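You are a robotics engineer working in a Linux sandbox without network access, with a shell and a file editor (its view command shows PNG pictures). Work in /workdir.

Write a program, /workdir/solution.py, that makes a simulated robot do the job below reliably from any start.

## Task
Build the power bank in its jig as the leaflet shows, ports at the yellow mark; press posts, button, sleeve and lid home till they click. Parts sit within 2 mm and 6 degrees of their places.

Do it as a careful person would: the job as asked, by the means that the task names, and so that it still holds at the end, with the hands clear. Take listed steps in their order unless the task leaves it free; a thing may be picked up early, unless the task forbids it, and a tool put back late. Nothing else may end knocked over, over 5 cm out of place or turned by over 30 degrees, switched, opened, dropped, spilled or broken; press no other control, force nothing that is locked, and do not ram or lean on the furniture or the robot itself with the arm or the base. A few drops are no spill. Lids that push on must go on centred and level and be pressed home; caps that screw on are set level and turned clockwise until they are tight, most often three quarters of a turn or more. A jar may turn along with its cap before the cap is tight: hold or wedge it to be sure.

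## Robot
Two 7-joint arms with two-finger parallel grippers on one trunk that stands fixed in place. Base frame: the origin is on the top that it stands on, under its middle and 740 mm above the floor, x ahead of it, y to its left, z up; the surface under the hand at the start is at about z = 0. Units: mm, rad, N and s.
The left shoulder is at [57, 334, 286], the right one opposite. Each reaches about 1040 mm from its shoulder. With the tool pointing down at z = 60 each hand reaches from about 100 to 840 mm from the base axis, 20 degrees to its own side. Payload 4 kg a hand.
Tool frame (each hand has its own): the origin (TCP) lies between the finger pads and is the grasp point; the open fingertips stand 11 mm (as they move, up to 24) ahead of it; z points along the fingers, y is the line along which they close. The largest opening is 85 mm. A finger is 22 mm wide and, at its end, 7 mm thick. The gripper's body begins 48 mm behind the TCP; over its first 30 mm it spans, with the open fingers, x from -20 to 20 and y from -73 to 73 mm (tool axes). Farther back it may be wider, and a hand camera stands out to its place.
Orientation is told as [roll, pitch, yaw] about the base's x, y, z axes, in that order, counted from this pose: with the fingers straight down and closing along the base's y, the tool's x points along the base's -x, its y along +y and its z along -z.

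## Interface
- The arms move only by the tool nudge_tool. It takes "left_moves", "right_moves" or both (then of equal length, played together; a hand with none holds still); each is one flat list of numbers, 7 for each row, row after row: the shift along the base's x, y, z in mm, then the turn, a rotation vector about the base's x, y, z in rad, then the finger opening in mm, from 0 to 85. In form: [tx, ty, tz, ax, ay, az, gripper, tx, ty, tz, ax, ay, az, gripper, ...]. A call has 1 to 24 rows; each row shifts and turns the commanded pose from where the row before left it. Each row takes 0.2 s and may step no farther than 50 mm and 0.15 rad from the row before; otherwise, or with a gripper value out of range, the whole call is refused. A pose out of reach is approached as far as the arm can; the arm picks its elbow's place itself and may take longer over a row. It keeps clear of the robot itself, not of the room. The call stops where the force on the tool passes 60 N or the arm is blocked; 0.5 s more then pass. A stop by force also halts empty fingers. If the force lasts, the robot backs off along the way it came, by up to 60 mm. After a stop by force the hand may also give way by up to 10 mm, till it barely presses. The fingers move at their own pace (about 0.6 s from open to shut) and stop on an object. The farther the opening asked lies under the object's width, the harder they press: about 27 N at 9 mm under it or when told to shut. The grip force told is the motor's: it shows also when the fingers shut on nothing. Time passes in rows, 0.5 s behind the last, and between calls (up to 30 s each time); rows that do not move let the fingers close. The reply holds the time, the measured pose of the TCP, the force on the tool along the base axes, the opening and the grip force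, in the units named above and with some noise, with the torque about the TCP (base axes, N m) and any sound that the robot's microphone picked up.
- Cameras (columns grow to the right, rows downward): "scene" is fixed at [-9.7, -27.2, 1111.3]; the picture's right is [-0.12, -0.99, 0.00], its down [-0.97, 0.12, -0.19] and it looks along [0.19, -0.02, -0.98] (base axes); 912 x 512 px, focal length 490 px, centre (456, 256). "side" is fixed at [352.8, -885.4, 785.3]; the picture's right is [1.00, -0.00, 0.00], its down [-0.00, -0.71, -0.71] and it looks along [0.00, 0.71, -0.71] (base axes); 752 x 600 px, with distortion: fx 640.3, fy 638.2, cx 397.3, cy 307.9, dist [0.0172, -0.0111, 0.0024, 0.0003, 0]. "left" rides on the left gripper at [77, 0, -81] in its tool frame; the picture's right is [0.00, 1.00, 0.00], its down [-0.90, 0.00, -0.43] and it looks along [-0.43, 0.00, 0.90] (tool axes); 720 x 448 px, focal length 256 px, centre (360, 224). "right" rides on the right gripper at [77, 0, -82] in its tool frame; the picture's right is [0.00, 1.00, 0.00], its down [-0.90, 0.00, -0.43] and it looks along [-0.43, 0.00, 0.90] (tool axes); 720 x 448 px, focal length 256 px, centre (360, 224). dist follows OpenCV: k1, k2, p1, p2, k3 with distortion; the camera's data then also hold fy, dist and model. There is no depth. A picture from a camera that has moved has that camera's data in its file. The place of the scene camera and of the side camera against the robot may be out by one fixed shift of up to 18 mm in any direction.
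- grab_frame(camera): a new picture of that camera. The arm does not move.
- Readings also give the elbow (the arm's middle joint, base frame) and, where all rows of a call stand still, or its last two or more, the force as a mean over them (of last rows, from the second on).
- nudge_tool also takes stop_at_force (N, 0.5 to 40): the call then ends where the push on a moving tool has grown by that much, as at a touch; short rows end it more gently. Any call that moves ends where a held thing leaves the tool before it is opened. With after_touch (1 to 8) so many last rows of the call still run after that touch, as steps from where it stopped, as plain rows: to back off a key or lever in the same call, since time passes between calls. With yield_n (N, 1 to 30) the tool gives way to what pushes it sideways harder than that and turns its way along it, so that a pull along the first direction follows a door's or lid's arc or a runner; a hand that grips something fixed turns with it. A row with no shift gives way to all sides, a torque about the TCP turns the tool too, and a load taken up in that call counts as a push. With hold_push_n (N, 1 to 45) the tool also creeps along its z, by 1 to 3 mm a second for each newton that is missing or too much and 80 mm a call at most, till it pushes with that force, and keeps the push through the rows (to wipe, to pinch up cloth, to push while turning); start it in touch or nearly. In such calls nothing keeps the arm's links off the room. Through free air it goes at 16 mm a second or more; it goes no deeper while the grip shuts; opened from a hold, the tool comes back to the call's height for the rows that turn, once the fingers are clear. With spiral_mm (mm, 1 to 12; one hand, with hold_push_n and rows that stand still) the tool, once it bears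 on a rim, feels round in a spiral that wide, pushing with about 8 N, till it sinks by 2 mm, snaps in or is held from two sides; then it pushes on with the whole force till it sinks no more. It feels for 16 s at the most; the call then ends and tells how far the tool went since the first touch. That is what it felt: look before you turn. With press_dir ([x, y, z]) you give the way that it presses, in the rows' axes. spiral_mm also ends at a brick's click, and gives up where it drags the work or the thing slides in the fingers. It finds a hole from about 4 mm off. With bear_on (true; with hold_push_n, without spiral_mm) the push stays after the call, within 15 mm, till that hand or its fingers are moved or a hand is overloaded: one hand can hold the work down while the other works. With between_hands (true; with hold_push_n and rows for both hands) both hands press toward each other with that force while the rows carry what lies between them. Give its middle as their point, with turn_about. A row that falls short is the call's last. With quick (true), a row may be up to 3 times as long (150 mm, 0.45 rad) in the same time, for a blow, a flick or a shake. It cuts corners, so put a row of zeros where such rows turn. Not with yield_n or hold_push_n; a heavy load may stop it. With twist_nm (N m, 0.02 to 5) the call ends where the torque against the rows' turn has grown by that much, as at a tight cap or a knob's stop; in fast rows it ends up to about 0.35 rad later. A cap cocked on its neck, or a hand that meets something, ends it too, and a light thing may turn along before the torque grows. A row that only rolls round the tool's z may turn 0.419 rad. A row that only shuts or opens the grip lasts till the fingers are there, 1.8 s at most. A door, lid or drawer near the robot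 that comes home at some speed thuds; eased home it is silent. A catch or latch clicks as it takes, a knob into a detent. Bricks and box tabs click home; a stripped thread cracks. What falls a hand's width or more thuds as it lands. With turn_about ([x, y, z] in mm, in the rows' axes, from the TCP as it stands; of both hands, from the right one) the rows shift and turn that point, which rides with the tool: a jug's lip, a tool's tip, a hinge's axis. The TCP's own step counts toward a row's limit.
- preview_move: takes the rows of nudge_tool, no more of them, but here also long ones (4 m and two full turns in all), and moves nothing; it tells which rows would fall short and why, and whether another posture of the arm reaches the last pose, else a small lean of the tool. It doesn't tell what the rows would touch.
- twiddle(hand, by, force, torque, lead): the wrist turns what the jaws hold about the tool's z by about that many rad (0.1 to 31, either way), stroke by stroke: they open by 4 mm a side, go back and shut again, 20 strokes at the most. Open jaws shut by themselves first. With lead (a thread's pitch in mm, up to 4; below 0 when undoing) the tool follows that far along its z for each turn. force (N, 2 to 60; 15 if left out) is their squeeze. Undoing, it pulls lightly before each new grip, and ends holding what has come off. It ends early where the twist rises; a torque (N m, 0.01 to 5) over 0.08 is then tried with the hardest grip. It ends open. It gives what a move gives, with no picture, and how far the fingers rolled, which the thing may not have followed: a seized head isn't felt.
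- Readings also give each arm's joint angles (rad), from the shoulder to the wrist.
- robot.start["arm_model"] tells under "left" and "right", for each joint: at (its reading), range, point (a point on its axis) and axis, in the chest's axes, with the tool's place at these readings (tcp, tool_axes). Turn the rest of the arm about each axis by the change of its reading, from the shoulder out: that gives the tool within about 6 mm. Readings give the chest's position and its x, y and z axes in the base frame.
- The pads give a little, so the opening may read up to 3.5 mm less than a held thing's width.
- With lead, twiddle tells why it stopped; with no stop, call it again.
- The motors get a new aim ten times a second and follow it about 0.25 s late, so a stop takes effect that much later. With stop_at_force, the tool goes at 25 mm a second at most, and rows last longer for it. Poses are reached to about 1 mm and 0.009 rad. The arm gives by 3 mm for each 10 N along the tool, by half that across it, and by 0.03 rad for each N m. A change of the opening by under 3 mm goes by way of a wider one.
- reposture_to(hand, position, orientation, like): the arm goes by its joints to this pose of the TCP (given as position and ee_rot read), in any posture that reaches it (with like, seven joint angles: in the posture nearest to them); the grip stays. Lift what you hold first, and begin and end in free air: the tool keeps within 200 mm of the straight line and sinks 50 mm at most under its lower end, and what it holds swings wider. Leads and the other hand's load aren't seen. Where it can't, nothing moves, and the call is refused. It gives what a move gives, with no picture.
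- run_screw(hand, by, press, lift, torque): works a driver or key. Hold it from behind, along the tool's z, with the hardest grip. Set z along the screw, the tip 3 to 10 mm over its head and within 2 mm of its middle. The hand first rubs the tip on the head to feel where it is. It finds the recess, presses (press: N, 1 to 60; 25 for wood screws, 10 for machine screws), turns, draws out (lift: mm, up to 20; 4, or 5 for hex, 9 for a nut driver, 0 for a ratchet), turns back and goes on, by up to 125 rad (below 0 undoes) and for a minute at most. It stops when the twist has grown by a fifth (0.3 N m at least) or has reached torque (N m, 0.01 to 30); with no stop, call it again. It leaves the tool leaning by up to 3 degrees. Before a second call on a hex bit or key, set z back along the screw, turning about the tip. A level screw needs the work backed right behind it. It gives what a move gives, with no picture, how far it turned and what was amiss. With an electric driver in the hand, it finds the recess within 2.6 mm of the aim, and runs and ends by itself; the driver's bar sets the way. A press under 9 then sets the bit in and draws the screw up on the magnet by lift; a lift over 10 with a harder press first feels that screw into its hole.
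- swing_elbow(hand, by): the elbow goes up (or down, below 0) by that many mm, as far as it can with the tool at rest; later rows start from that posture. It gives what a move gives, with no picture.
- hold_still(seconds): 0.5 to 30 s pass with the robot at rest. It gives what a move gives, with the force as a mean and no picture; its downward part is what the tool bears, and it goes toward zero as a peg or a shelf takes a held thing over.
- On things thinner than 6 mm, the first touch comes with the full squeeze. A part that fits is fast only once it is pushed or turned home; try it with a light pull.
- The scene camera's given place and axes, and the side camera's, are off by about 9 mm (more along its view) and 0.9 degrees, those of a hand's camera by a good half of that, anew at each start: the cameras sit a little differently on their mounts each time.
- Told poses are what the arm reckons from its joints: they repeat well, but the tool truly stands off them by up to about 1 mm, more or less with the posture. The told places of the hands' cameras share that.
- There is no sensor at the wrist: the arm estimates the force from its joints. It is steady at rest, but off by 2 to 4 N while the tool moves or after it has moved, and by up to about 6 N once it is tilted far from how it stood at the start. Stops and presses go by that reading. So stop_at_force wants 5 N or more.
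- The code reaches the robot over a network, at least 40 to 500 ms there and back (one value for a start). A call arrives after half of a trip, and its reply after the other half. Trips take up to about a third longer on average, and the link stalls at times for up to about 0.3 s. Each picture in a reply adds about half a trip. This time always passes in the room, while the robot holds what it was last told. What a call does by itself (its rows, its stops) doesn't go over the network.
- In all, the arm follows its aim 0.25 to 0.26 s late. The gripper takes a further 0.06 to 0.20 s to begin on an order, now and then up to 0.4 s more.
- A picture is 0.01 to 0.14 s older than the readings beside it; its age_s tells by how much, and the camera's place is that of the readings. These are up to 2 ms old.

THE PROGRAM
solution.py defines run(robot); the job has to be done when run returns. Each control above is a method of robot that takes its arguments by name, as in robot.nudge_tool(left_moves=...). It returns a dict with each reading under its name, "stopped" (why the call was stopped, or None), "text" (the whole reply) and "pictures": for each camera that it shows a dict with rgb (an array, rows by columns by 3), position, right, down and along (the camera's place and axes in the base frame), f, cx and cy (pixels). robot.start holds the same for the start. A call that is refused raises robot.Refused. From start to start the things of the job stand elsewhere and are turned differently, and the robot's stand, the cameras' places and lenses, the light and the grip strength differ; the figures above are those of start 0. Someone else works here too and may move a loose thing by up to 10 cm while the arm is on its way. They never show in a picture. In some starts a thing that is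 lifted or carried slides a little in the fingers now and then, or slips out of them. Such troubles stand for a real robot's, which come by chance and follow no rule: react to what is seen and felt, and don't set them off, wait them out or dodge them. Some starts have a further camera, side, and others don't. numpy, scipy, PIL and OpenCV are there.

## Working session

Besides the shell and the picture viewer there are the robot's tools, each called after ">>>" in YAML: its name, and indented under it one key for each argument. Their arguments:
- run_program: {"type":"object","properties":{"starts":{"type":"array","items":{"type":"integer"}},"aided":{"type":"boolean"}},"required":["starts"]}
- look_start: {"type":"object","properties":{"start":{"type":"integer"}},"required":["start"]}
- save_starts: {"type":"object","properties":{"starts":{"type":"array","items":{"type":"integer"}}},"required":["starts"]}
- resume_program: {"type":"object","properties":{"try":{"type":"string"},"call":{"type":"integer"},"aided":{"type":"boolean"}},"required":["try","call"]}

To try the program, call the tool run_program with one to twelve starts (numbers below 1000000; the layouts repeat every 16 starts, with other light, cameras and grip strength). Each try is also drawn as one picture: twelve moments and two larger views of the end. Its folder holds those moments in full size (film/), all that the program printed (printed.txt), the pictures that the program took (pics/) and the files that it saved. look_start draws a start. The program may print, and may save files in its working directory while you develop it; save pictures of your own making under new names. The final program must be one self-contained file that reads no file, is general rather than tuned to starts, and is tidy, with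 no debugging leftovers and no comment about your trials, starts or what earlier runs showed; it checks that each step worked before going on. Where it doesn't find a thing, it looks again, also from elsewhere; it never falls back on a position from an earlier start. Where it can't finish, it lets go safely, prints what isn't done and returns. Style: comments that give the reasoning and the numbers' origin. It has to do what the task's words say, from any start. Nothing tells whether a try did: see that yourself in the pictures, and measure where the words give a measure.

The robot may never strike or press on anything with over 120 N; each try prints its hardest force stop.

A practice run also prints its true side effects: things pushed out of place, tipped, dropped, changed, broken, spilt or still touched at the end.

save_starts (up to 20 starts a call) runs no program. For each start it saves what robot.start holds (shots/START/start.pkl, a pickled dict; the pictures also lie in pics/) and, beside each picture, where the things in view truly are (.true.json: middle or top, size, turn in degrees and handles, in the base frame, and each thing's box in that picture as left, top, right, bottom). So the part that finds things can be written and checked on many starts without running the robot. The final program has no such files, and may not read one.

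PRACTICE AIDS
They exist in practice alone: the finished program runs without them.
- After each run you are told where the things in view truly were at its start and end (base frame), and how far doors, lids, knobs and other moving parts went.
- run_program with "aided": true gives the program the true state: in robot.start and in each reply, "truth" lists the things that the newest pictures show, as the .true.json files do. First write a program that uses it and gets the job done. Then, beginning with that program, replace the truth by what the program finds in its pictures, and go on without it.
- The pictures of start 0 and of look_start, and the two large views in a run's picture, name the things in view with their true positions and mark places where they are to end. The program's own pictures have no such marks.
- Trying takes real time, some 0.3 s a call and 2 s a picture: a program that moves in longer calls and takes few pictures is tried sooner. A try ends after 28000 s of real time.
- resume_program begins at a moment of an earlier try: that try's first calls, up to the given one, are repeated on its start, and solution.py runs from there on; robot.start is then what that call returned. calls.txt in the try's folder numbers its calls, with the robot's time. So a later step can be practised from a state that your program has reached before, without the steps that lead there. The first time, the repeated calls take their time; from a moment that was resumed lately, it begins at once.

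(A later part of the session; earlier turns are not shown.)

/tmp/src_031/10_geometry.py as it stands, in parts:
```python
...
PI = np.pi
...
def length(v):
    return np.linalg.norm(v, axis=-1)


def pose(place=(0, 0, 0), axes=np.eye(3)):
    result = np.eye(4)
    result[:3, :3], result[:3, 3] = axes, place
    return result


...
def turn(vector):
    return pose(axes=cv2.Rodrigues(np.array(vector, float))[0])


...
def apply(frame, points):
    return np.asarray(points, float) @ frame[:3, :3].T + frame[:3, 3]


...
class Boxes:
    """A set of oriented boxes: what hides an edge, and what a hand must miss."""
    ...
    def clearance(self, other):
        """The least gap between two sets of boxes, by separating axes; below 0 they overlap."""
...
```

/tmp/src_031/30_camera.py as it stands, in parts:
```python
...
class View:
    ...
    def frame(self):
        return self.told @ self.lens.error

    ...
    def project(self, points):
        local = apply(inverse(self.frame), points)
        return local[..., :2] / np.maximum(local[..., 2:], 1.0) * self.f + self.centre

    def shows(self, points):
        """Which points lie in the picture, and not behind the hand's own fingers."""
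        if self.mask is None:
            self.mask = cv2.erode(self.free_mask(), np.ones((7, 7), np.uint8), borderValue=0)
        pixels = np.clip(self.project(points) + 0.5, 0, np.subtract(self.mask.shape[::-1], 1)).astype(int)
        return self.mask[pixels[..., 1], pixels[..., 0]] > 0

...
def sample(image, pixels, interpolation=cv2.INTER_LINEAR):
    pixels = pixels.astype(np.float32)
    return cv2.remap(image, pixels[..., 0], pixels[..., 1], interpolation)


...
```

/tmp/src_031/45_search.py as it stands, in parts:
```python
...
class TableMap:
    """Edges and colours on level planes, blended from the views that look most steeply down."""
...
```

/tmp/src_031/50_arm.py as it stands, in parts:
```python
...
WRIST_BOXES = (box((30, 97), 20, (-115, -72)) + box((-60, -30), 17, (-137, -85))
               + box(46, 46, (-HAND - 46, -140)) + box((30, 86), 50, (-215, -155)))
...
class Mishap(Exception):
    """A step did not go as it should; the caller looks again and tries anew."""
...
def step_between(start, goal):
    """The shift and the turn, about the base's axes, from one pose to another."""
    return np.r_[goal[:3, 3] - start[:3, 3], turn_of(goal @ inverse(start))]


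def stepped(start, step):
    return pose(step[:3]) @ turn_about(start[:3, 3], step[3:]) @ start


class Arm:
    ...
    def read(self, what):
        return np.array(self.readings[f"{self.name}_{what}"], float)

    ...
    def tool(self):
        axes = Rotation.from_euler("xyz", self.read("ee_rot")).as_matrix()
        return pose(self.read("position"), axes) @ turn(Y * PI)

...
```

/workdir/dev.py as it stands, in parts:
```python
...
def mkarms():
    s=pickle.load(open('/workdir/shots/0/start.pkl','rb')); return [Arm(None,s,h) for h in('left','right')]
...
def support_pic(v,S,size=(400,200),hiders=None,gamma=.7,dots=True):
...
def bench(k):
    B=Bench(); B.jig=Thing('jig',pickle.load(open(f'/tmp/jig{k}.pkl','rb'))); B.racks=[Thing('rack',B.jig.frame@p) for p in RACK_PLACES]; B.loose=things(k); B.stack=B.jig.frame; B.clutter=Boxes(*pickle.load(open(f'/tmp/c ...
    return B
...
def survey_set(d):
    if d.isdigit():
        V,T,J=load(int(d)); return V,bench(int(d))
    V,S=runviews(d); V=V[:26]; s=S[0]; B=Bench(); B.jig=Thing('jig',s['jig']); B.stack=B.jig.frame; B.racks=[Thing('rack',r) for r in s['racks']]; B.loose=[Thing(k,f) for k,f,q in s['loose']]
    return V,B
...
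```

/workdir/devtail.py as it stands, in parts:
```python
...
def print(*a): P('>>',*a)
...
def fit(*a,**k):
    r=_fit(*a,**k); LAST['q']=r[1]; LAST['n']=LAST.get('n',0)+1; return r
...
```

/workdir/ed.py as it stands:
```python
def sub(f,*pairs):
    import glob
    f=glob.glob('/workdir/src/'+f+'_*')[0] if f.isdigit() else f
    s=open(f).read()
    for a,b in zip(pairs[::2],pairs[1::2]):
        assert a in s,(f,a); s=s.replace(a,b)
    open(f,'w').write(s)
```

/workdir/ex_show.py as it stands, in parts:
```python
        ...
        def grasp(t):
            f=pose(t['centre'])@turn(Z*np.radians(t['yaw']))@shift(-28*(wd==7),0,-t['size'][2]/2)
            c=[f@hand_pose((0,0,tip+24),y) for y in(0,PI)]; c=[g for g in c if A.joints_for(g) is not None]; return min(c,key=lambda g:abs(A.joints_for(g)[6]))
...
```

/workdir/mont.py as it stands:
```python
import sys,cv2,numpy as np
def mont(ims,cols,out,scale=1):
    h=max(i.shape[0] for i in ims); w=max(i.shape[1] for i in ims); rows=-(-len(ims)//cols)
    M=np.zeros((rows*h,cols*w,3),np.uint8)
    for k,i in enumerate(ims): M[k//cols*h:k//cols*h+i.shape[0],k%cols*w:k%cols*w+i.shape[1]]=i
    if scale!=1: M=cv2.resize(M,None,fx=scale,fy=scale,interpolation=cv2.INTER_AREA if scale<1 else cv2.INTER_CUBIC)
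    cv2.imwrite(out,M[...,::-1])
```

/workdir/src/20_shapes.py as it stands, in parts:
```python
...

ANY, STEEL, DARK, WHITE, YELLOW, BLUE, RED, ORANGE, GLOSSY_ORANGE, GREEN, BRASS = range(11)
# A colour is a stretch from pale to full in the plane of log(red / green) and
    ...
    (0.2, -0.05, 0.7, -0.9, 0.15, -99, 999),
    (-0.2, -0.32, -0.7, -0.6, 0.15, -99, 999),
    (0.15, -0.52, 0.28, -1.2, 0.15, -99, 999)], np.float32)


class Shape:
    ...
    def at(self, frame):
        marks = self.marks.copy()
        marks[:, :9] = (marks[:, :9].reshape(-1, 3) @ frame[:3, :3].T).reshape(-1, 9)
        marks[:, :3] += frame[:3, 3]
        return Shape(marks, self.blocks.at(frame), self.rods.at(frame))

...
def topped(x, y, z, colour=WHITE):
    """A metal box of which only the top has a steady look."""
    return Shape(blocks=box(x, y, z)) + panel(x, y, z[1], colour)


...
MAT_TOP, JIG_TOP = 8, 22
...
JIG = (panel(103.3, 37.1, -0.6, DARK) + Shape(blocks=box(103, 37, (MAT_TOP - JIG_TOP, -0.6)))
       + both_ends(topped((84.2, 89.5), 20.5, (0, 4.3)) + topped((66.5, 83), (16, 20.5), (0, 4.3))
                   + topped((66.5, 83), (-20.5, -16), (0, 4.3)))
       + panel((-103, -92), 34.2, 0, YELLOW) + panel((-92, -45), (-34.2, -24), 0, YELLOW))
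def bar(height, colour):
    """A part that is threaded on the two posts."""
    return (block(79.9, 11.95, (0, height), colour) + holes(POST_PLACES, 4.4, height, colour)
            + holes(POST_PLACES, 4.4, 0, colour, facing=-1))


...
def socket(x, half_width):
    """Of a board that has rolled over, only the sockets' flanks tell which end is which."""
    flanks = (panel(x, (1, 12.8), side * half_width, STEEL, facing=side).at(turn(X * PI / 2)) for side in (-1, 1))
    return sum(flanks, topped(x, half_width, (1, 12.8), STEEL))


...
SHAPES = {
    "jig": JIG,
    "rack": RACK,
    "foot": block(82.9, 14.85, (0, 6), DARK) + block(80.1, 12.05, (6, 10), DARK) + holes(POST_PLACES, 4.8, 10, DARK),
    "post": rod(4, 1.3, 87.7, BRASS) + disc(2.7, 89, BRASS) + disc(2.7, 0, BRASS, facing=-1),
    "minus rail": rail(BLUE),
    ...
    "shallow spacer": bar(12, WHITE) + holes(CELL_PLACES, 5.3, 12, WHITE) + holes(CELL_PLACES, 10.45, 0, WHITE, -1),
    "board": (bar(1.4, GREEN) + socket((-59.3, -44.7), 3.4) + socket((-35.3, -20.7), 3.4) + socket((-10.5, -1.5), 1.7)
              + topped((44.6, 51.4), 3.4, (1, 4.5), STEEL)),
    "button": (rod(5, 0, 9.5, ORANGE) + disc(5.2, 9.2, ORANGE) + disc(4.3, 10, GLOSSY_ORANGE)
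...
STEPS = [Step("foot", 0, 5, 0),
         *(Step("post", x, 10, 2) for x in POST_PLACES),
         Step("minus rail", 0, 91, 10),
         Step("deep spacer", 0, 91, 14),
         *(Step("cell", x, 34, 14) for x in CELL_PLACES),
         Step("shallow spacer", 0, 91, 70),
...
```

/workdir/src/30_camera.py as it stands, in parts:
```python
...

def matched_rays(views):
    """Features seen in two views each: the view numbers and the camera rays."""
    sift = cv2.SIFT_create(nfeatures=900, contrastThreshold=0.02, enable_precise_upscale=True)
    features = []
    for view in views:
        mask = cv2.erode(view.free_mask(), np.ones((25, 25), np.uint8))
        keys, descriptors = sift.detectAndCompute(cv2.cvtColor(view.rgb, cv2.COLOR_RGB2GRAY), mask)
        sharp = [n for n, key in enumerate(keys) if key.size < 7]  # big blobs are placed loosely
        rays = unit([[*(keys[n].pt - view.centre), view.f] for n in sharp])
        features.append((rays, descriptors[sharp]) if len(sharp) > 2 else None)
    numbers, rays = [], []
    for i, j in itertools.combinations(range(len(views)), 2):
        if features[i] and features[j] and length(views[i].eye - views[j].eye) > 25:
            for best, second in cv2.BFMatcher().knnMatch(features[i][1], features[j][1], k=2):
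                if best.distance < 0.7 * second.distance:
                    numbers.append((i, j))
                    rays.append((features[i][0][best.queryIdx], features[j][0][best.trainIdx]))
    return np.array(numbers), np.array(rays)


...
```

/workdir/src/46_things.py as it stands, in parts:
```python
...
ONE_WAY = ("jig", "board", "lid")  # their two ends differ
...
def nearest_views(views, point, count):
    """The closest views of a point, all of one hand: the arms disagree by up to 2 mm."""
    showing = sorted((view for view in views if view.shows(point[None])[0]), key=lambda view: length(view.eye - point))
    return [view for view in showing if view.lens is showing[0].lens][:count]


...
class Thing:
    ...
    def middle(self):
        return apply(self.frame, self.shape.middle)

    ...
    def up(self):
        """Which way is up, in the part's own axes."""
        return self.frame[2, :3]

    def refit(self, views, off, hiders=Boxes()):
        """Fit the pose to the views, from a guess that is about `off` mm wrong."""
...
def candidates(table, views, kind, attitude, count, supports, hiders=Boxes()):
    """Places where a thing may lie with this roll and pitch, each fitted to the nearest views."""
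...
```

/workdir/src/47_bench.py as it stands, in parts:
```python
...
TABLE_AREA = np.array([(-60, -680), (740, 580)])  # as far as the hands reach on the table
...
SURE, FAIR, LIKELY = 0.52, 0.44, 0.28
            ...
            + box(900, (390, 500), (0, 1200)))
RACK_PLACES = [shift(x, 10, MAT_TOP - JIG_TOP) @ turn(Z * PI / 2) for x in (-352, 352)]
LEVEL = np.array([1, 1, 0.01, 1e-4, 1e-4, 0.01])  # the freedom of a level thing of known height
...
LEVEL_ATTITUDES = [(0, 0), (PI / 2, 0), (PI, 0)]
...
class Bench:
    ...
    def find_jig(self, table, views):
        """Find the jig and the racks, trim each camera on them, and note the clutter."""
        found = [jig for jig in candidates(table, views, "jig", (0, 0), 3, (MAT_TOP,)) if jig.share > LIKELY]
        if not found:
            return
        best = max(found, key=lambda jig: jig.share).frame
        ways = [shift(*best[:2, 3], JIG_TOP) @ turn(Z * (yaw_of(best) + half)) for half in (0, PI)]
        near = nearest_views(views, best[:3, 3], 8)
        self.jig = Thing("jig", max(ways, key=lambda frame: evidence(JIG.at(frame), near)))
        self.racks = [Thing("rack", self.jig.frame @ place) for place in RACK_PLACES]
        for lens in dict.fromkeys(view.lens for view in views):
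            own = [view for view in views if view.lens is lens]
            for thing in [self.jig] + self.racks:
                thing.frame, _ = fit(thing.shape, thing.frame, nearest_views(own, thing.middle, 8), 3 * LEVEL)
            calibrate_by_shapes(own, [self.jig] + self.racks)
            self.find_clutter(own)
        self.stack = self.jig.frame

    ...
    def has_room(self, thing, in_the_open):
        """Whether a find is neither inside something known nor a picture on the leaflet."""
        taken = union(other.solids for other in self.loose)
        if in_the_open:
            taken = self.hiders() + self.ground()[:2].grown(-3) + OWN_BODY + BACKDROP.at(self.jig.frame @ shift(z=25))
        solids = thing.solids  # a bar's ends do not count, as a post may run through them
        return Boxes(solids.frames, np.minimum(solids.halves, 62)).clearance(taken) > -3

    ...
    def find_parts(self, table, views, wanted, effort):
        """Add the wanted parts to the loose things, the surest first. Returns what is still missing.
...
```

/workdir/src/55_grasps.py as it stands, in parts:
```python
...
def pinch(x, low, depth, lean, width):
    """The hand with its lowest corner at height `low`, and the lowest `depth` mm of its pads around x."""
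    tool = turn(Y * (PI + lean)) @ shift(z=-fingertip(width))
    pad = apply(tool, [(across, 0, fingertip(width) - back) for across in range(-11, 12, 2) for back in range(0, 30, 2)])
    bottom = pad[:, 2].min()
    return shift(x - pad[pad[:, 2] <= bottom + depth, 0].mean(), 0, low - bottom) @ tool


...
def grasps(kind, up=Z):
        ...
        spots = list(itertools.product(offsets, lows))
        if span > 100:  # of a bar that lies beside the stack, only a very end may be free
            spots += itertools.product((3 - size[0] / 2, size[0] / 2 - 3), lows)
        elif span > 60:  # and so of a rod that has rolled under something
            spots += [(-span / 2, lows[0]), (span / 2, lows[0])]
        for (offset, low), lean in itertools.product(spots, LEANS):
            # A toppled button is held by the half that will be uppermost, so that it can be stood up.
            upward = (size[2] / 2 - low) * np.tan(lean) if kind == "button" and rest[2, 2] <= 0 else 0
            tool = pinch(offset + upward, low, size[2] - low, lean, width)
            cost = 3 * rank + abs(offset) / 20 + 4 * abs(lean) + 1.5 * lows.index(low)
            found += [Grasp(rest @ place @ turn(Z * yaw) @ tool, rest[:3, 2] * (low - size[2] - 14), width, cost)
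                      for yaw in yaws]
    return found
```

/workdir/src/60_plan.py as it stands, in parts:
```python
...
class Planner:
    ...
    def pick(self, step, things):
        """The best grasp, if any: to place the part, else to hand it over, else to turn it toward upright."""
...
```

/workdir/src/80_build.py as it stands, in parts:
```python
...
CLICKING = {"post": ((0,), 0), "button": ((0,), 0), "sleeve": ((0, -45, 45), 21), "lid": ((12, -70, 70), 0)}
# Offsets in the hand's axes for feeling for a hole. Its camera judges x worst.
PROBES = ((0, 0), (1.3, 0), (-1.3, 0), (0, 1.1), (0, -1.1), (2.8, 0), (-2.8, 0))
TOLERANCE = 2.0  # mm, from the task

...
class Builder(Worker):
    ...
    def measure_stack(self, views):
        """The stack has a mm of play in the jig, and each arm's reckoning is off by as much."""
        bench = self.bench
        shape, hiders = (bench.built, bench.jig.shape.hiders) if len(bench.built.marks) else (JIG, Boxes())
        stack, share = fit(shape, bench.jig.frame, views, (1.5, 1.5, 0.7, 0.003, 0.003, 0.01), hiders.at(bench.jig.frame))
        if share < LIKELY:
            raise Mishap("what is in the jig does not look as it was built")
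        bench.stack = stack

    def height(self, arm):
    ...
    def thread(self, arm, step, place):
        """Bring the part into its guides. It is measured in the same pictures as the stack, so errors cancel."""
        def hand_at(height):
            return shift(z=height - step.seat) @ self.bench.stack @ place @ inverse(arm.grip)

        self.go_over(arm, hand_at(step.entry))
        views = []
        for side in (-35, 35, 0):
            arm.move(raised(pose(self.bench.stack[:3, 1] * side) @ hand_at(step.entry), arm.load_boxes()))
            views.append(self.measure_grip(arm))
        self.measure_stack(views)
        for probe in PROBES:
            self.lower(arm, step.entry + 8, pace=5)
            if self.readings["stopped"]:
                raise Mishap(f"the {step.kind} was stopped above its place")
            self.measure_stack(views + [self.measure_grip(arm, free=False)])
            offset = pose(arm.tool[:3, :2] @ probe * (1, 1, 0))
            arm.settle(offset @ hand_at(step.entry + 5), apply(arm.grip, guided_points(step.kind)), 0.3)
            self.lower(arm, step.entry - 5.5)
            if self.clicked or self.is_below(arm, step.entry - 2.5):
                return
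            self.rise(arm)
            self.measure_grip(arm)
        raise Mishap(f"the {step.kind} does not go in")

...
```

```bash
cd /workdir; cp -r src /tmp/src_034; cat > e1.py <<'E'
from ed import sub
sub('20','ANY, STEEL, DARK, WHITE, YELLOW, BLUE, RED, ORANGE, GLOSSY_ORANGE, GREEN, BRASS = range(11)',
 'ANY, STEEL, DARK, WHITE, YELLOW, BLUE, RED, ORANGE, GLOSSY_ORANGE, GREEN, GLOSSY_GREEN, BRASS = range(12)',
 '''    (-0.2, -0.32, -0.7, -0.6, 0.15, -99, 999),
''','''    (-0.2, -0.32, -0.7, -0.6, 0.15, -99, 999),
    (-0.2, -0.18, -0.75, -0.53, 0.15, -99, 999),
''','(bar(1.4, GREEN) + socket((-59.3, -44.7), 3.4) + socket((-35.3, -20.7), 3.4) + socket((-10.5, -1.5), 1.7)\n              + topped(',
 '(bar(1.4, GLOSSY_GREEN) + socket((-59.3, -44.7), 3.4) + socket((-35.3, -20.7), 3.4)\n              + socket((-10.5, -1.5), 1.7) + topped(')
sub('30','''def matched_rays(views):''','''def trim_colours(views, points):
    """Take out what is left of the cast, by points that are mostly grey and lit like the parts."""
    pixels = np.concatenate([sample(view.rgb, view.project(points[None]))[0, view.shows(points)] for view in views])
    pixels = (pixels + 1.0) * views[0].lens.gain
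    views[0].lens.gain /= np.median(pixels / pixels[:, 1:2], axis=0)


def matched_rays(views):''')
sub('47','''            own = [view for view in views if view.lens is lens]
''','''            own = [view for view in views if view.lens is lens]
            trim_colours(own, apply(self.jig.frame, MAT_SPOTS))
''','''RACK_PLACES = ''','''MAT_SPOTS = list(itertools.product(range(-300, 301, 20), (-100, -60, 60, 100), [MAT_TOP - JIG_TOP]))
RACK_PLACES = ''')
sub('55','''            cost = 3 * rank + abs(offset) / 20 + 4 * abs(lean) + 1.5 * lows.index(low)
''','''            cost = 3 * rank + abs(offset) / 20 + 4 * abs(lean) + 1.5 * lows.index(low)
            cost += 6 * (kind == "foot" and lean < -0.3)  # from a lowered camera, the foot hides the jig
''')
sub('80','''            offset = pose(arm.tool[:3, :2] @ probe * (1, 1, 0))
''','''            offset = pose((arm.tool @ turn(Z * arm.setbacks * PI / 4))[:3, :2] @ probe * (1, 1, 0))
''','''# Offsets in the hand's axes for feeling for a hole. Its camera judges x worst.
''','''# Offsets in the hand's axes for feeling for a hole. Its camera judges x worst.
# After each setback they are turned, so that new spots are tried.
''')
E
python e1.py; cat t9.py; cat > t48.py <<'E'
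exec(open('dev.py').read())
for d in sys.argv[1:]:
    V,B=survey_set(d); A=mkarms(); Pl=Planner(B,A)
    p=Pl.pick(STEPS[0],[t for t in B.loose if t.kind=='foot'])
    for h in('left','right'): trim_colours([v for v in V if v.h==h],apply(B.jig.frame,MAT_SPOTS))
    q={}
    for t in B.loose: q[t.kind]=min(q.get(t.kind,1),round(float(t.refit(nearest_views(V,t.middle,5),2).share),2))
    print(d,p.arm.name,p.thing.middle.astype(int),'c%.1f g%.1f lean %.2f'%(p.cost,p.grasp.cost,np.arcsin(p.grasp.tool[2,0])),'board',q['board'],{k:v for k,v in q.items() if v<.55},flush=True)
E
L=$(ls runs | grep -E "^03[34]_"); (python t48.py $(echo $L | cut -d' ' -f1-10) > /tmp/o1 &  python t48.py $(echo $L | cut -d' ' -f11-) > /tmp/o2; wait); cat /tmp/o1 /tmp/o2
```

```text
from dev import *
_m=Thing.merit; MM=[]
def merit(s,*a): MM.append(_m(s,*a)); return MM[-1]
Thing.merit=merit
_a=Bench.add
def add(s,*a): MM.clear(); _a(s,*a); s.loose[-1].mm=[int(MM[i+1]-MM[i]) for i in range(0,len(MM),2)]
Bench.add=add
for k in map(int,sys.argv[1:]):
    V,T,J=load(k); t0=time.time(); M=TableMap(V,*TABLE_AREA); B=Bench(); B.find_jig(M,V); t1=time.time(); miss=B.find_parts(M,V,[s.kind for s in STEPS],0); m0=dict(miss); t2=time.time()
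    if miss: miss=B.find_parts(M,V,miss,1)
    out=[]
    for t in B.loose:
        tr=sorted([x for x in T if NAMES[x['name']]==t.kind],key=lambda x:length(t.middle-x['centre'])); s='%s %d'%(t.kind[:4],t.share*100)
        if t.mm and min(t.mm)<15: s+=str(tuple(t.mm))
        if t.kind=='cell' and t.toppled: s+='(ly %.1f %.1f %s)'%(*t.frame[:2,2],t.mm)
        if tr:
            x=tr[0]; d=length(t.middle-x['centre']); dt=np.degrees(tilt_of(t.frame))-x['tilt']; per=360 if t.kind in('board','lid') else 180; dy=(np.degrees(yaw_of(t.frame))-x['yaw']+per/2)%per-per/2
            if d>2.8 or abs(dt)>3 or (t.kind not in ROUND and abs(dy)>2): s+=' !!d%.1f t%d y%d'%(d,dt,dy)
        if t.share<.52 or '(' in s or '!' in s: out.append(s)
    print(k,'%.0f+%.0f+%.0fs'%(t1-t0,t2-t1,time.time()-t2),len(B.clutter.frames),m0,dict(miss),', '.join(out),flush=True)
    print('   clutter in the middle',B.clutter.middles[np.abs(apply(inverse(B.jig.frame),B.clutter.middles)[:,0])<400].astype(int).tolist())
    pickle.dump([(t.kind,t.frame) for t in B.loose],open(f'/tmp/things{k}.pkl','wb'))
    pickle.dump(B.jig.frame,open(f'/tmp/jig{k}.pkl','wb')); pickle.dump((B.clutter.frames,B.clutter.halves),open(f'/tmp/clutter{k}.pkl','wb'))
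    if k%4==1:
        out=[]; t0=time.time()
        for kind in ('cell','post','board','button','deep spacer'):
            F=[(t.share,a,t) for a in LEVEL_ATTITUDES+LEANING_ATTITUDES[:4] for t in candidates(M,V,kind,a,9,(8,),B.hiders()+B.clutter) if t.solids.clearance(B.hiders())>-3]
            out+=['%s %.2f %s %s'%(kind,q,np.round(a,1),t.middle.astype(int)) for q,a,t in sorted(F,key=lambda f:-f[0])[:2]]
        print('   false',*out,'%ds'%(time.time()-t0),sep=' | ')
033_start112 right [150 154  10] c6.1 g2.5 lean -0.25 board 0.59 {}
033_start113 right [243 241  11] c4.9 g0.8 lean -0.00 board 0.5 {'cell': 0.51, 'board': 0.5}
033_start114 right [240 272  13] c6.2 g1.0 lean -0.25 board 0.68 {}
033_start115 right [290 221  12] c4.0 g0.0 lean -0.00 board 0.58 {'sleeve': 0.52}
033_start118 right [206 201  10] c4.7 g0.8 lean -0.00 board 0.52 {'board': 0.52, 'post': 0.53, 'cell': 0.48}
033_start119 right [189 222  12] c6.0 g1.0 lean -0.25 board 0.66 {'post': 0.52}
033_start120 right [207 237   9] c5.2 g1.0 lean -0.25 board 0.64 {}
033_start121 left [638 319   4] c3.0 g0.0 lean -0.00 board 0.67 {}
034_start116 right [291 221  13] c4.0 g0.0 lean -0.00 board 0.73 {}
034_start117 right [195  14   4] c2.8 g0.0 lean -0.00 board 0.62 {'post': 0.54}
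034_start122 right [140  60   4] c3.0 g0.0 lean -0.00 board 0.51 {'post': 0.52, 'board': 0.51}
034_start123 right [189 272  11] c8.0 g2.5 lean -0.25 board 0.72 {'cell': 0.45}
034_start124 left [213 287  13] c12.0 g8.0 lean -0.50 board 0.69 {'post': 0.5}
034_start125 right [243 335  10] c6.3 g1.0 lean -0.25 board 0.61 {}
034_start126 left [177 249  10] c16.8 g10.6 lean -0.79 board 0.73 {}
034_start127 right [249  76  12] c3.2 g0.0 lean -0.00 board 0.74 {}
034_start129 right [243 241  11] c4.9 g0.8 lean -0.00 board 0.58 {}
034_start131 right [290 221  13] c4.0 g0.0 lean -0.00 board 0.52 {'cell': 0.5, 'post': 0.51, 'board': 0.52, 'sleeve': 0.46}
034_start134 right [205 202   9] c4.7 g0.8 lean -0.00 board 0.58 {'cell': 0.47}
034_start135 right [191 222  13] c6.0 g1.0 lean -0.25 board 0.59 {'post': 0.49, 'cell': 0.51}
```

```bash
cd /workdir; cat > e1.py <<'E'
from ed import sub
sub('20','(-0.2, -0.18, -0.75, -0.53, 0.15, -99, 999)','(-0.22, -0.27, -0.72, -0.56, 0.18, -99, 999)')
sub('55','''            tool = pinch(offset + upward, low, size[2] - low, lean, width)
''','''            tool = pinch(offset + upward, low, size[2] - low, lean, width)
            if lean < -0.3 and WRIST_BOXES.at(rest @ place @ tool).clearance(SHAPES[kind].solids) < -4:
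                continue  # the lowered camera would come down on the part
''')
sub('80','''        bench = self.bench
        shape, hiders = (bench.built, bench.jig.shape.hiders) if len(bench.built.marks) else (JIG, Boxes())
        stack, share = fit(shape, bench.jig.frame, views, (1.5, 1.5, 0.7, 0.003, 0.003, 0.01), hiders.at(bench.jig.frame))
        if share < LIKELY:
            raise Mishap("what is in the jig does not look as it was built")
        bench.stack = stack
''','''        built, jig, spread = self.bench.built, self.bench.jig.frame, (1.5, 1.5, 0.7, 0.003, 0.003, 0.01)
        if len(built.marks):
            stack, share = fit(built, jig, views, spread, JIG.hiders.at(jig))
            if share < LIKELY:
                raise Mishap("what is in the jig does not look as it was built")
        else:  # the foot hides much or all of the empty jig, so the survey counts for half or all
            seen, share = fit(JIG, jig, views, spread)
            stack = jig if share < LIKELY else stepped(jig, step_between(jig, seen) / 2)
        self.bench.stack = stack
''')
E
python e1.py; sed -i 's/t.refit(nearest_views(V,t.middle,5),2)/t.refit(nearest_views(V,t.middle,5),2,B.hiders(but=t))/' t48.py
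L=$(ls runs | grep -E "^03[34]_"); (python t48.py $(echo $L | cut -d' ' -f1-10) > /tmp/o1 &  python t48.py $(echo $L | cut -d' ' -f11-) > /tmp/o2; wait); cat /tmp/o1 /tmp/o2
```

```text
033_start112 right [150 154  10] c6.1 g2.5 lean -0.25 board 0.66 {}
033_start113 right [243 241  11] c4.9 g0.8 lean -0.00 board 0.59 {'cell': 0.51}
033_start114 right [240 272  13] c6.2 g1.0 lean -0.25 board 0.65 {}
033_start115 right [290 221  12] c4.0 g0.0 lean -0.00 board 0.64 {'sleeve': 0.52}
033_start118 right [206 201  10] c4.7 g0.8 lean -0.00 board 0.63 {'cell': 0.48}
033_start119 right [189 222  12] c6.0 g1.0 lean -0.25 board 0.62 {}
033_start120 right [207 237   9] c5.2 g1.0 lean -0.25 board 0.6 {}
033_start121 left [638 319   4] c3.0 g0.0 lean -0.00 board 0.63 {}
034_start116 right [291 221  13] c4.0 g0.0 lean -0.00 board 0.69 {}
034_start117 right [195  14   4] c2.8 g0.0 lean -0.00 board 0.65 {}
034_start122 right [140  60   4] c3.0 g0.0 lean -0.00 board 0.6 {}
034_start123 right [189 272  11] c8.0 g2.5 lean -0.25 board 0.68 {'cell': 0.45}
034_start124 left [213 287  13] c12.0 g8.0 lean -0.50 board 0.65 {}
034_start125 right [243 335  10] c6.3 g1.0 lean -0.25 board 0.63 {}
034_start126 left [177 249  10] c16.8 g10.6 lean -0.79 board 0.7 {}
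034_start127 right [249  76  12] c3.2 g0.0 lean -0.00 board 0.71 {}
034_start129 right [243 241  11] c4.9 g0.8 lean -0.00 board 0.65 {}
034_start131 right [290 221  13] c4.0 g0.0 lean -0.00 board 0.59 {'cell': 0.5, 'sleeve': 0.46}
034_start134 right [205 202   9] c4.7 g0.8 lean -0.00 board 0.67 {'cell': 0.47}
034_start135 right [191 222  13] c6.0 g1.0 lean -0.25 board 0.56 {'post': 0.54, 'cell': 0.51}
```

```bash
cd /workdir; cat > t49.py <<'E'
exec(open('dev.py').read())
for d in sys.argv[1:]:
    V,B0=survey_set(d); t0=time.time()
    M=TableMap(V,*TABLE_AREA); B=Bench(); B.find_jig(M,V); miss=B.find_parts(M,V,[s.kind for s in STEPS],0); out=[]
    for t in B.loose:
        o=min([x for x in B0.loose if x.kind==t.kind],key=lambda x:length(x.middle-t.middle))
        e=length(o.middle-t.middle); dz=t.frame[:3,2]@o.frame[:3,2]; dx=t.frame[:3,0]@o.frame[:3,0]
        if e>2 or dz<.99 or (t.kind in ONE_WAY and dx<.99) or t.share<.5: out.append('%s q%.2f e%.1f z%.2f x%.2f'%(t.kind,t.share,e,dz,dx))
    F=[(t.share,t) for a in LEVEL_ATTITUDES for t in candidates(M,V,'board',a,5,(0,8))]
    b=[t for t in B0.loose if t.kind=='board'][0]; B.loose=[]
    F=sorted([(round(float(q),2),t.middle.astype(int).tolist()) for q,t in F if length(t.middle-b.middle)>60 and B.has_room(t,True)])[::-1][:2]
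    print(d,dict(miss),out,'false boards',F,'%ds'%(time.time()-t0),flush=True)
E
(python t49.py 034_start123 034_start135 033_start120 034_start131 034_start129 > /tmp/o1 &  python t49.py 033_start121 034_start134 034_start127 034_start122 033_start114 > /tmp/o2; wait); cat /tmp/o1 /tmp/o2
```

```text
034_start123 {} ['cell q0.50 e4.5 z0.99 x0.32'] false boards [(0.27, [83, 113, 5]), (0.22, [84, 130, 5])] 85s
034_start135 {} ['sleeve q0.67 e2.1 z1.00 x1.00'] false boards [(0.27, [388, 222, 14]), (0.25, [389, 222, 25])] 86s
033_start120 {} [] false boards [(0.31, [1, -207, 10]), (0.3, [0, -207, 10])] 82s
034_start131 {} ['sleeve q0.46 e0.1 z1.00 x1.00'] false boards [(0.28, [489, 221, 13]), (0.28, [-3, -207, 7])] 100s
034_start129 {} [] false boards [(0.29, [-4, -208, 8]), (0.27, [482, 228, 14])] 86s
033_start121 {} ['button q0.51 e0.6 z-1.00 x1.00'] false boards [(0.36, [179, 204, 9]), (0.35, [179, 204, 8])] 89s
034_start134 {'cell': 1} [] false boards [(0.32, [175, -279, 9]), (0.32, [174, -278, 8])] 87s
034_start127 {} [] false boards [(0.31, [0, -208, 8]), (0.3, [-1, -208, 8])] 83s
034_start122 {} [] false boards [(0.26, [520, 169, 10]), (0.24, [521, 169, 21])] 89s
033_start114 {} [] false boards [(0.27, [438, 272, 25]), (0.27, [438, 272, 13])] 87s
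```

```bash
cd /workdir; for d in runs/03[34]_start* runs/028*; do echo $d $(sed -n '1,/== foot/p' $d/log.txt | grep -v "== foot"| cut -c1-150 | tr '\n' ';'); done; cat > t50.py <<'E'
exec(open('dev.py').read())
ims=[]
for d,k in (('034_start134','cell'),('034_start123','cell'),('034_start131','sleeve'),('033_start118','cell')):
    V,B=survey_set(d)
    for h in('left','right'): trim_colours([v for v in V if v.h==h],apply(B.jig.frame,MAT_SPOTS))
    t=min([t.refit(nearest_views(V,t.middle,5),2) for t in B.loose if t.kind==k and abs(t.up[2])<.9],key=lambda t:t.share)
    near=nearest_views(V,t.middle,5); print(d,t.middle,t.share,[round(float(Thing(k,t.frame).refit([v],1).share),2) for v in near])
    ims+=[support_pic(v,t.shape.at(t.frame),size=(360,220)) for v in near]
mont(ims,5,'/tmp/a.png')
E
python t50.py
```

```text
runs/033_start112 survey 17 of 17 [ 329.73 -100.05 22.01] pics 26 [];
runs/033_start113 survey 17 of 17 [379.33 0.24 22.01] pics 26 [];
runs/033_start114 side deep spacer [215 187] up 0.0 TURNED;survey 17 of 17 [329.59 50.77 22. ] pics 26 [];
runs/033_start115 survey 17 of 17 [380.55 0.81 22.01] pics 26 [];
runs/033_start118 survey 17 of 17 [380.74 -0.2 22. ] pics 26 [];
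runs/033_start119 side board [147 -71 -31 147 -26 147 -72 147] up 1.0 TURNED;survey 17 of 17 [279.74 0.46 22. ] pics 26 [];
runs/033_start120 survey 17 of 17 [380.81 2.15 22. ] pics 26 [];
runs/033_start121 survey 17 of 17 [379.91 0.67 22. ] pics 26 [];
runs/034_start116 survey 17 of 17 [380.01 -0.08 22. ] pics 26 [];
runs/034_start117 side board [215 -41 0 215 0 215 -41 215] up 1.0 TURNED;survey 17 of 17 [380.03 -0.49 22. ] pics 26 [];
runs/034_start122 survey 17 of 17 [329.09 -98.63 22.01] pics 26 [];
runs/034_start123 search 55s, effort 0, missing {'board': 1}; search 193s, effort 1, missing {'board': 1}; side board [ 117 -113 -50 117 -45 117 -112 117] up 1.0 TURNED;survey 17 of 17 [280.35 50.08 21.99] pics 78 [('board', [257, -172, 21], 0.42)];
runs/034_start124 survey 17 of 17 [330.55 50.78 22.01] pics 26 [];
runs/034_start125 survey 17 of 17 [380.1 -0.33 21.99] pics 26 [];
runs/034_start126 survey 17 of 17 [329.23 50.38 22.01] pics 26 [];
runs/034_start127 survey 17 of 17 [380.56 0.92 22. ] pics 26 [];
runs/034_start129 survey 17 of 17 [381.15 -0.61 22. ] pics 26 [];
runs/034_start131 survey 17 of 17 [380.1 0.76 22.01] pics 26 [];
runs/034_start134 search 42s, effort 0, missing {'cell': 1};survey 17 of 17 [380.25 2.05 22.01] pics 52 [];
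runs/034_start135 search 55s, effort 0, missing {'board': 1}; search 246s, effort 1, missing {'board': 1};survey 17 of 17 [279.7 -0.09 22. ] pics 78 [('board', [133, -57, 11], 0.37)];
runs/028_start102 search 67s, effort 0, missing {'cell': 1};survey 17 of 17 [380.89 -0.3 22. ] pics 52 []; pick right [292 424 10] c17.8 g2.7 o14 q0.70; aim #52 [1.3 0.8 -1.9|22 0 6] q0.66 truth 293 424 z-26-0 y178 t90; aim #53 [0.3 -0.9 1.9|-35 0 3] q0.59 truth 293 424 z-26-0 y178 t90; side cell [-19 0] up 0.0 ; draw out [-1.0 -61.7 38.1|-99 1 0]; !stop nudge_tool stopped in row 3 (right hand): the held thing left the tool; the commanded pose is now the measured one;the right hand did not get there (stopped in row 3 (right hand): the held thing left the tool; the commanded pose is now the measured one); SET DOWN call 126;end t=328 real=491 cpu=165;
runs/028_start105 survey 17 of 17 [379.67 -0.12 22.01] pics 26 []; pick left [306 431 8] c8.1 g2.7 o14 q0.57; aim #26 [-0.5 1.0 -2.0|37 1 -16] q0.68 truth 306 432 z-22--3 y-178 t89; aim #27 [-0.2 -0.6 1.7|-2 0 3] q0.63 truth 306 432 z-22--3 y-178 t89; side cell [-30 0] up 0.0 ; draw out [2.4 -54.5 34.0|-249 -10 0]; grip #28 [0.0 -0.3 -0.1|11 -2 0] q0.81 w18.4 [ 0.2 -0.3 -0.1]; handover [239 170 231] [-0.48 -0.79 -0.38] call 73; sweep left [239 170 231]; grip #29 [-0.1 0.0 -0.1|0 2 0] q0.78 w18.0 [-0.3 0.1 -0.1]; aim #30 [-0.3 -0.6 0.3|4 5 6] q0.80 truth 246 131 z191-241 y4 t68; aim #31 [0.3 -0.4 -0.3|-8 -6 -3] q0.78 truth 246 131 z191-241 y4 t68; side cell [ 0 52] up 0.4 ; grip #32 [-0.2 0.9 0.3|-6 1 0] q0.72 w18.0 [-0.1 0.3 -0.5]; SET DOWN call 101;end t=248 real=380 cpu=87;
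runs/028_start111 survey 17 of 17 [381.79 -0.03 22. ] pics 26 []; pick left [352 421 9] c15.6 g2.7 o5 q0.67; aim #26 [0.3 0.9 -1.9|19 0 2] q0.74 truth 353 422 z-25--1 y2 t90; aim #27 [-0.2 -0.8 1.8|-16 0 -5] q0.69 truth 353 422 z-25--1 y2 t90; side cell [-13 0] up 0.0 ; draw out [1.3 -42.9 50.9|-399 -12 0]; grip #28 [-0.1 -0.8 -0.1|6 0 0] q0.70 w17.9 [-0.6 0.1 0.5]; handover [241 171 232] [-0.48 -0.79 -0.38] call 74; sweep left [241 171 232]; grip #29 [0.0 0.2 -0.2|2 -1 0] q0.67 w17.9 [-0.3 -0.4 -0.5]; aim #30 [1.6 -0.1 -0.7|-7 -7 -5] q0.66 truth 245 129 z191-240 y66 t67; aim #31 [0.4 -0.6 -0.4|-7 -5 -2] q0.76 truth 245 129 z191-240 y66 t67; side cell [ 0 51] up 0.4 ; grip #32 [-0.3 -0.2 0.1|2 -1 0] q0.75 w17.9 [ 1. -0.9 -1. ]; SET DOWN call 103;end t=228 real=362 cpu=89;
runs/028_start70 search 67s, effort 0, missing {'cell': 1};survey 17 of 17 [380.14 -1.5 21.99] pics 52 []; pick right [294 424 6] c20.5 g2.7 o14 q0.70; aim #52 [-0.5 0.9 -1.6|21 0 8] q0.69 truth 293 424 z-26-0 y178 t90; aim #53 [0.3 -1.4 3.0|-41 0 12] q0.59 truth 293 424 z-26-0 y178 t90; side cell [-28 0] up -0.0 ; draw out [-0.9 -61.6 38.0|-99 1 0]; grip #54 [0.0 -0.2 -0.9|0 -6 0] q0.78 w17.9 [1.1 0. 0.7]; handover [ 324 -172 240] [-0.23 0.5 -0.83] call 129; grip #55 [0.1 0.1 0.1|-1 0 0] q0.79 w17.9 [ 1.5 -0.2 0.7]; aim #56 [1.2 0.8 0.5|7 -1 -2] q0.80 truth 329 -133 z194-229 y164 t77; aim #57 [-0.2 -1.5 0.2|-8 3 -7] q0.79 truth 329 -133 z194-229 y164 t77; side cell [ 0 66] up 0.2 ; grip #58 [0.0 -0.2 -0.2|-4 6 0] q0.76 w17.9 [-1.5 -0.4 1.5]; SET DOWN call 146;end t=432 real=557 cpu=168;
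034_start134 [292.46 424.18   8.2 ] 0.46849007233537154 [0.24, 0.57, 0.55, 0.54, 0.56]Traceback (most recent call last):
  File "/workdir/t50.py", line 6, in <module>
    t=min([t.refit(nearest_views(V,t.middle,5),2) for t in B.loose if t.kind==k and abs(t.up[2])<.9],key=lambda t:t.share)
ValueError: min() iterable argument is empty
```

View /tmp/a.png

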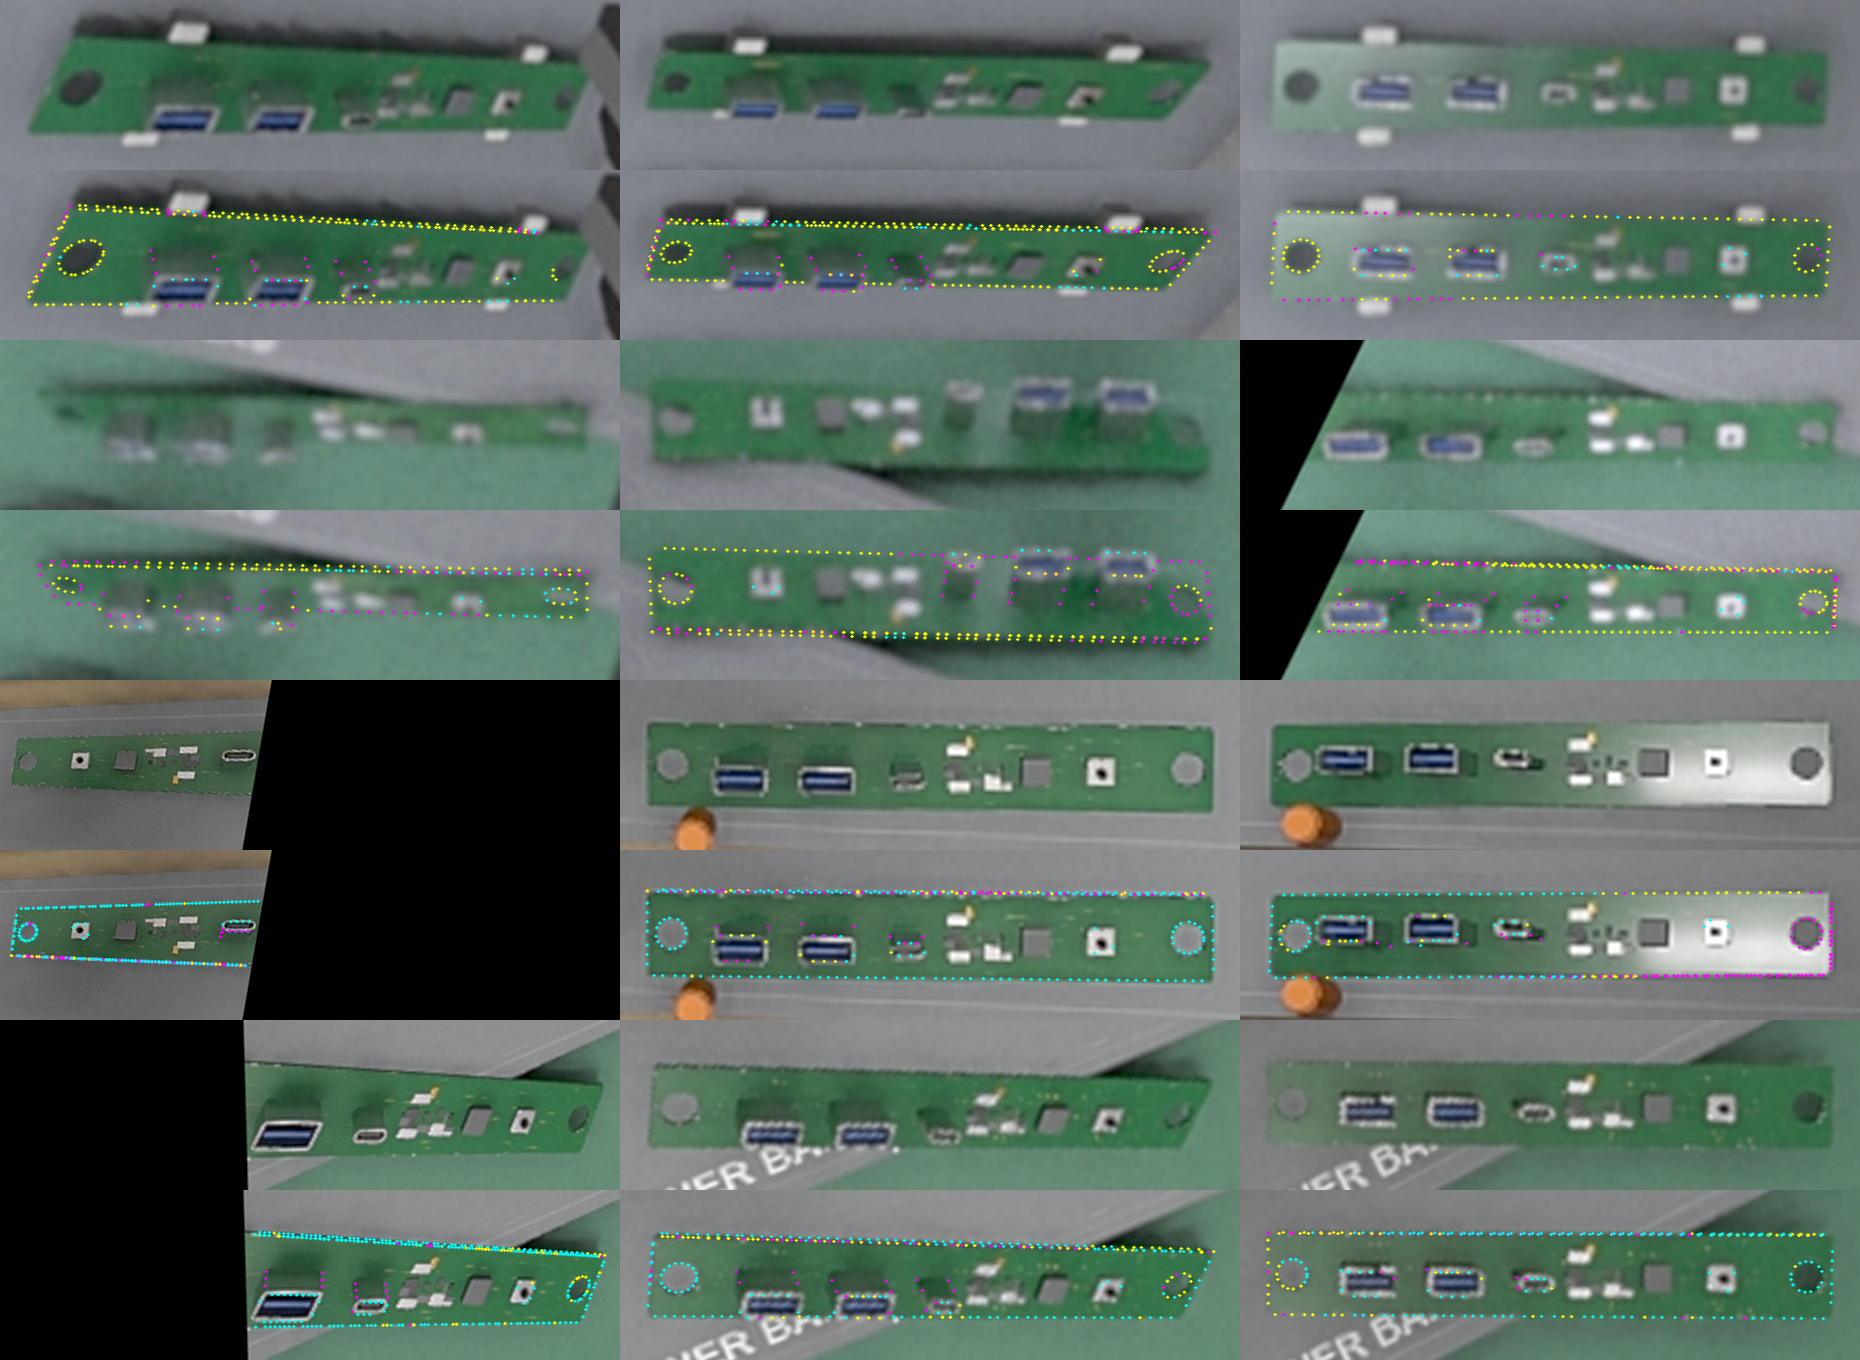

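```bash
cd /workdir; sed -i 's/ and abs(t.up\[2\])<.9//' t50.py; python t50.py
```

```text
034_start134 [292.46 424.18   8.2 ] 0.46849007233537154 [0.24, 0.57, 0.55, 0.54, 0.56]
034_start123 [396.56 333.61  43.13] 0.4494344617407152 [0.5, 0.48, 0.45, 0.43, 0.42]
034_start131 [185.34 -23.76  15.07] 0.4614069915629165 [0.4, 0.51, 0.5, 0.6, 0.48]
033_start118 [293.66 423.71   8.69] 0.4816907153366371 [0.19, 0.57, 0.56, 0.58, 0.67]
```

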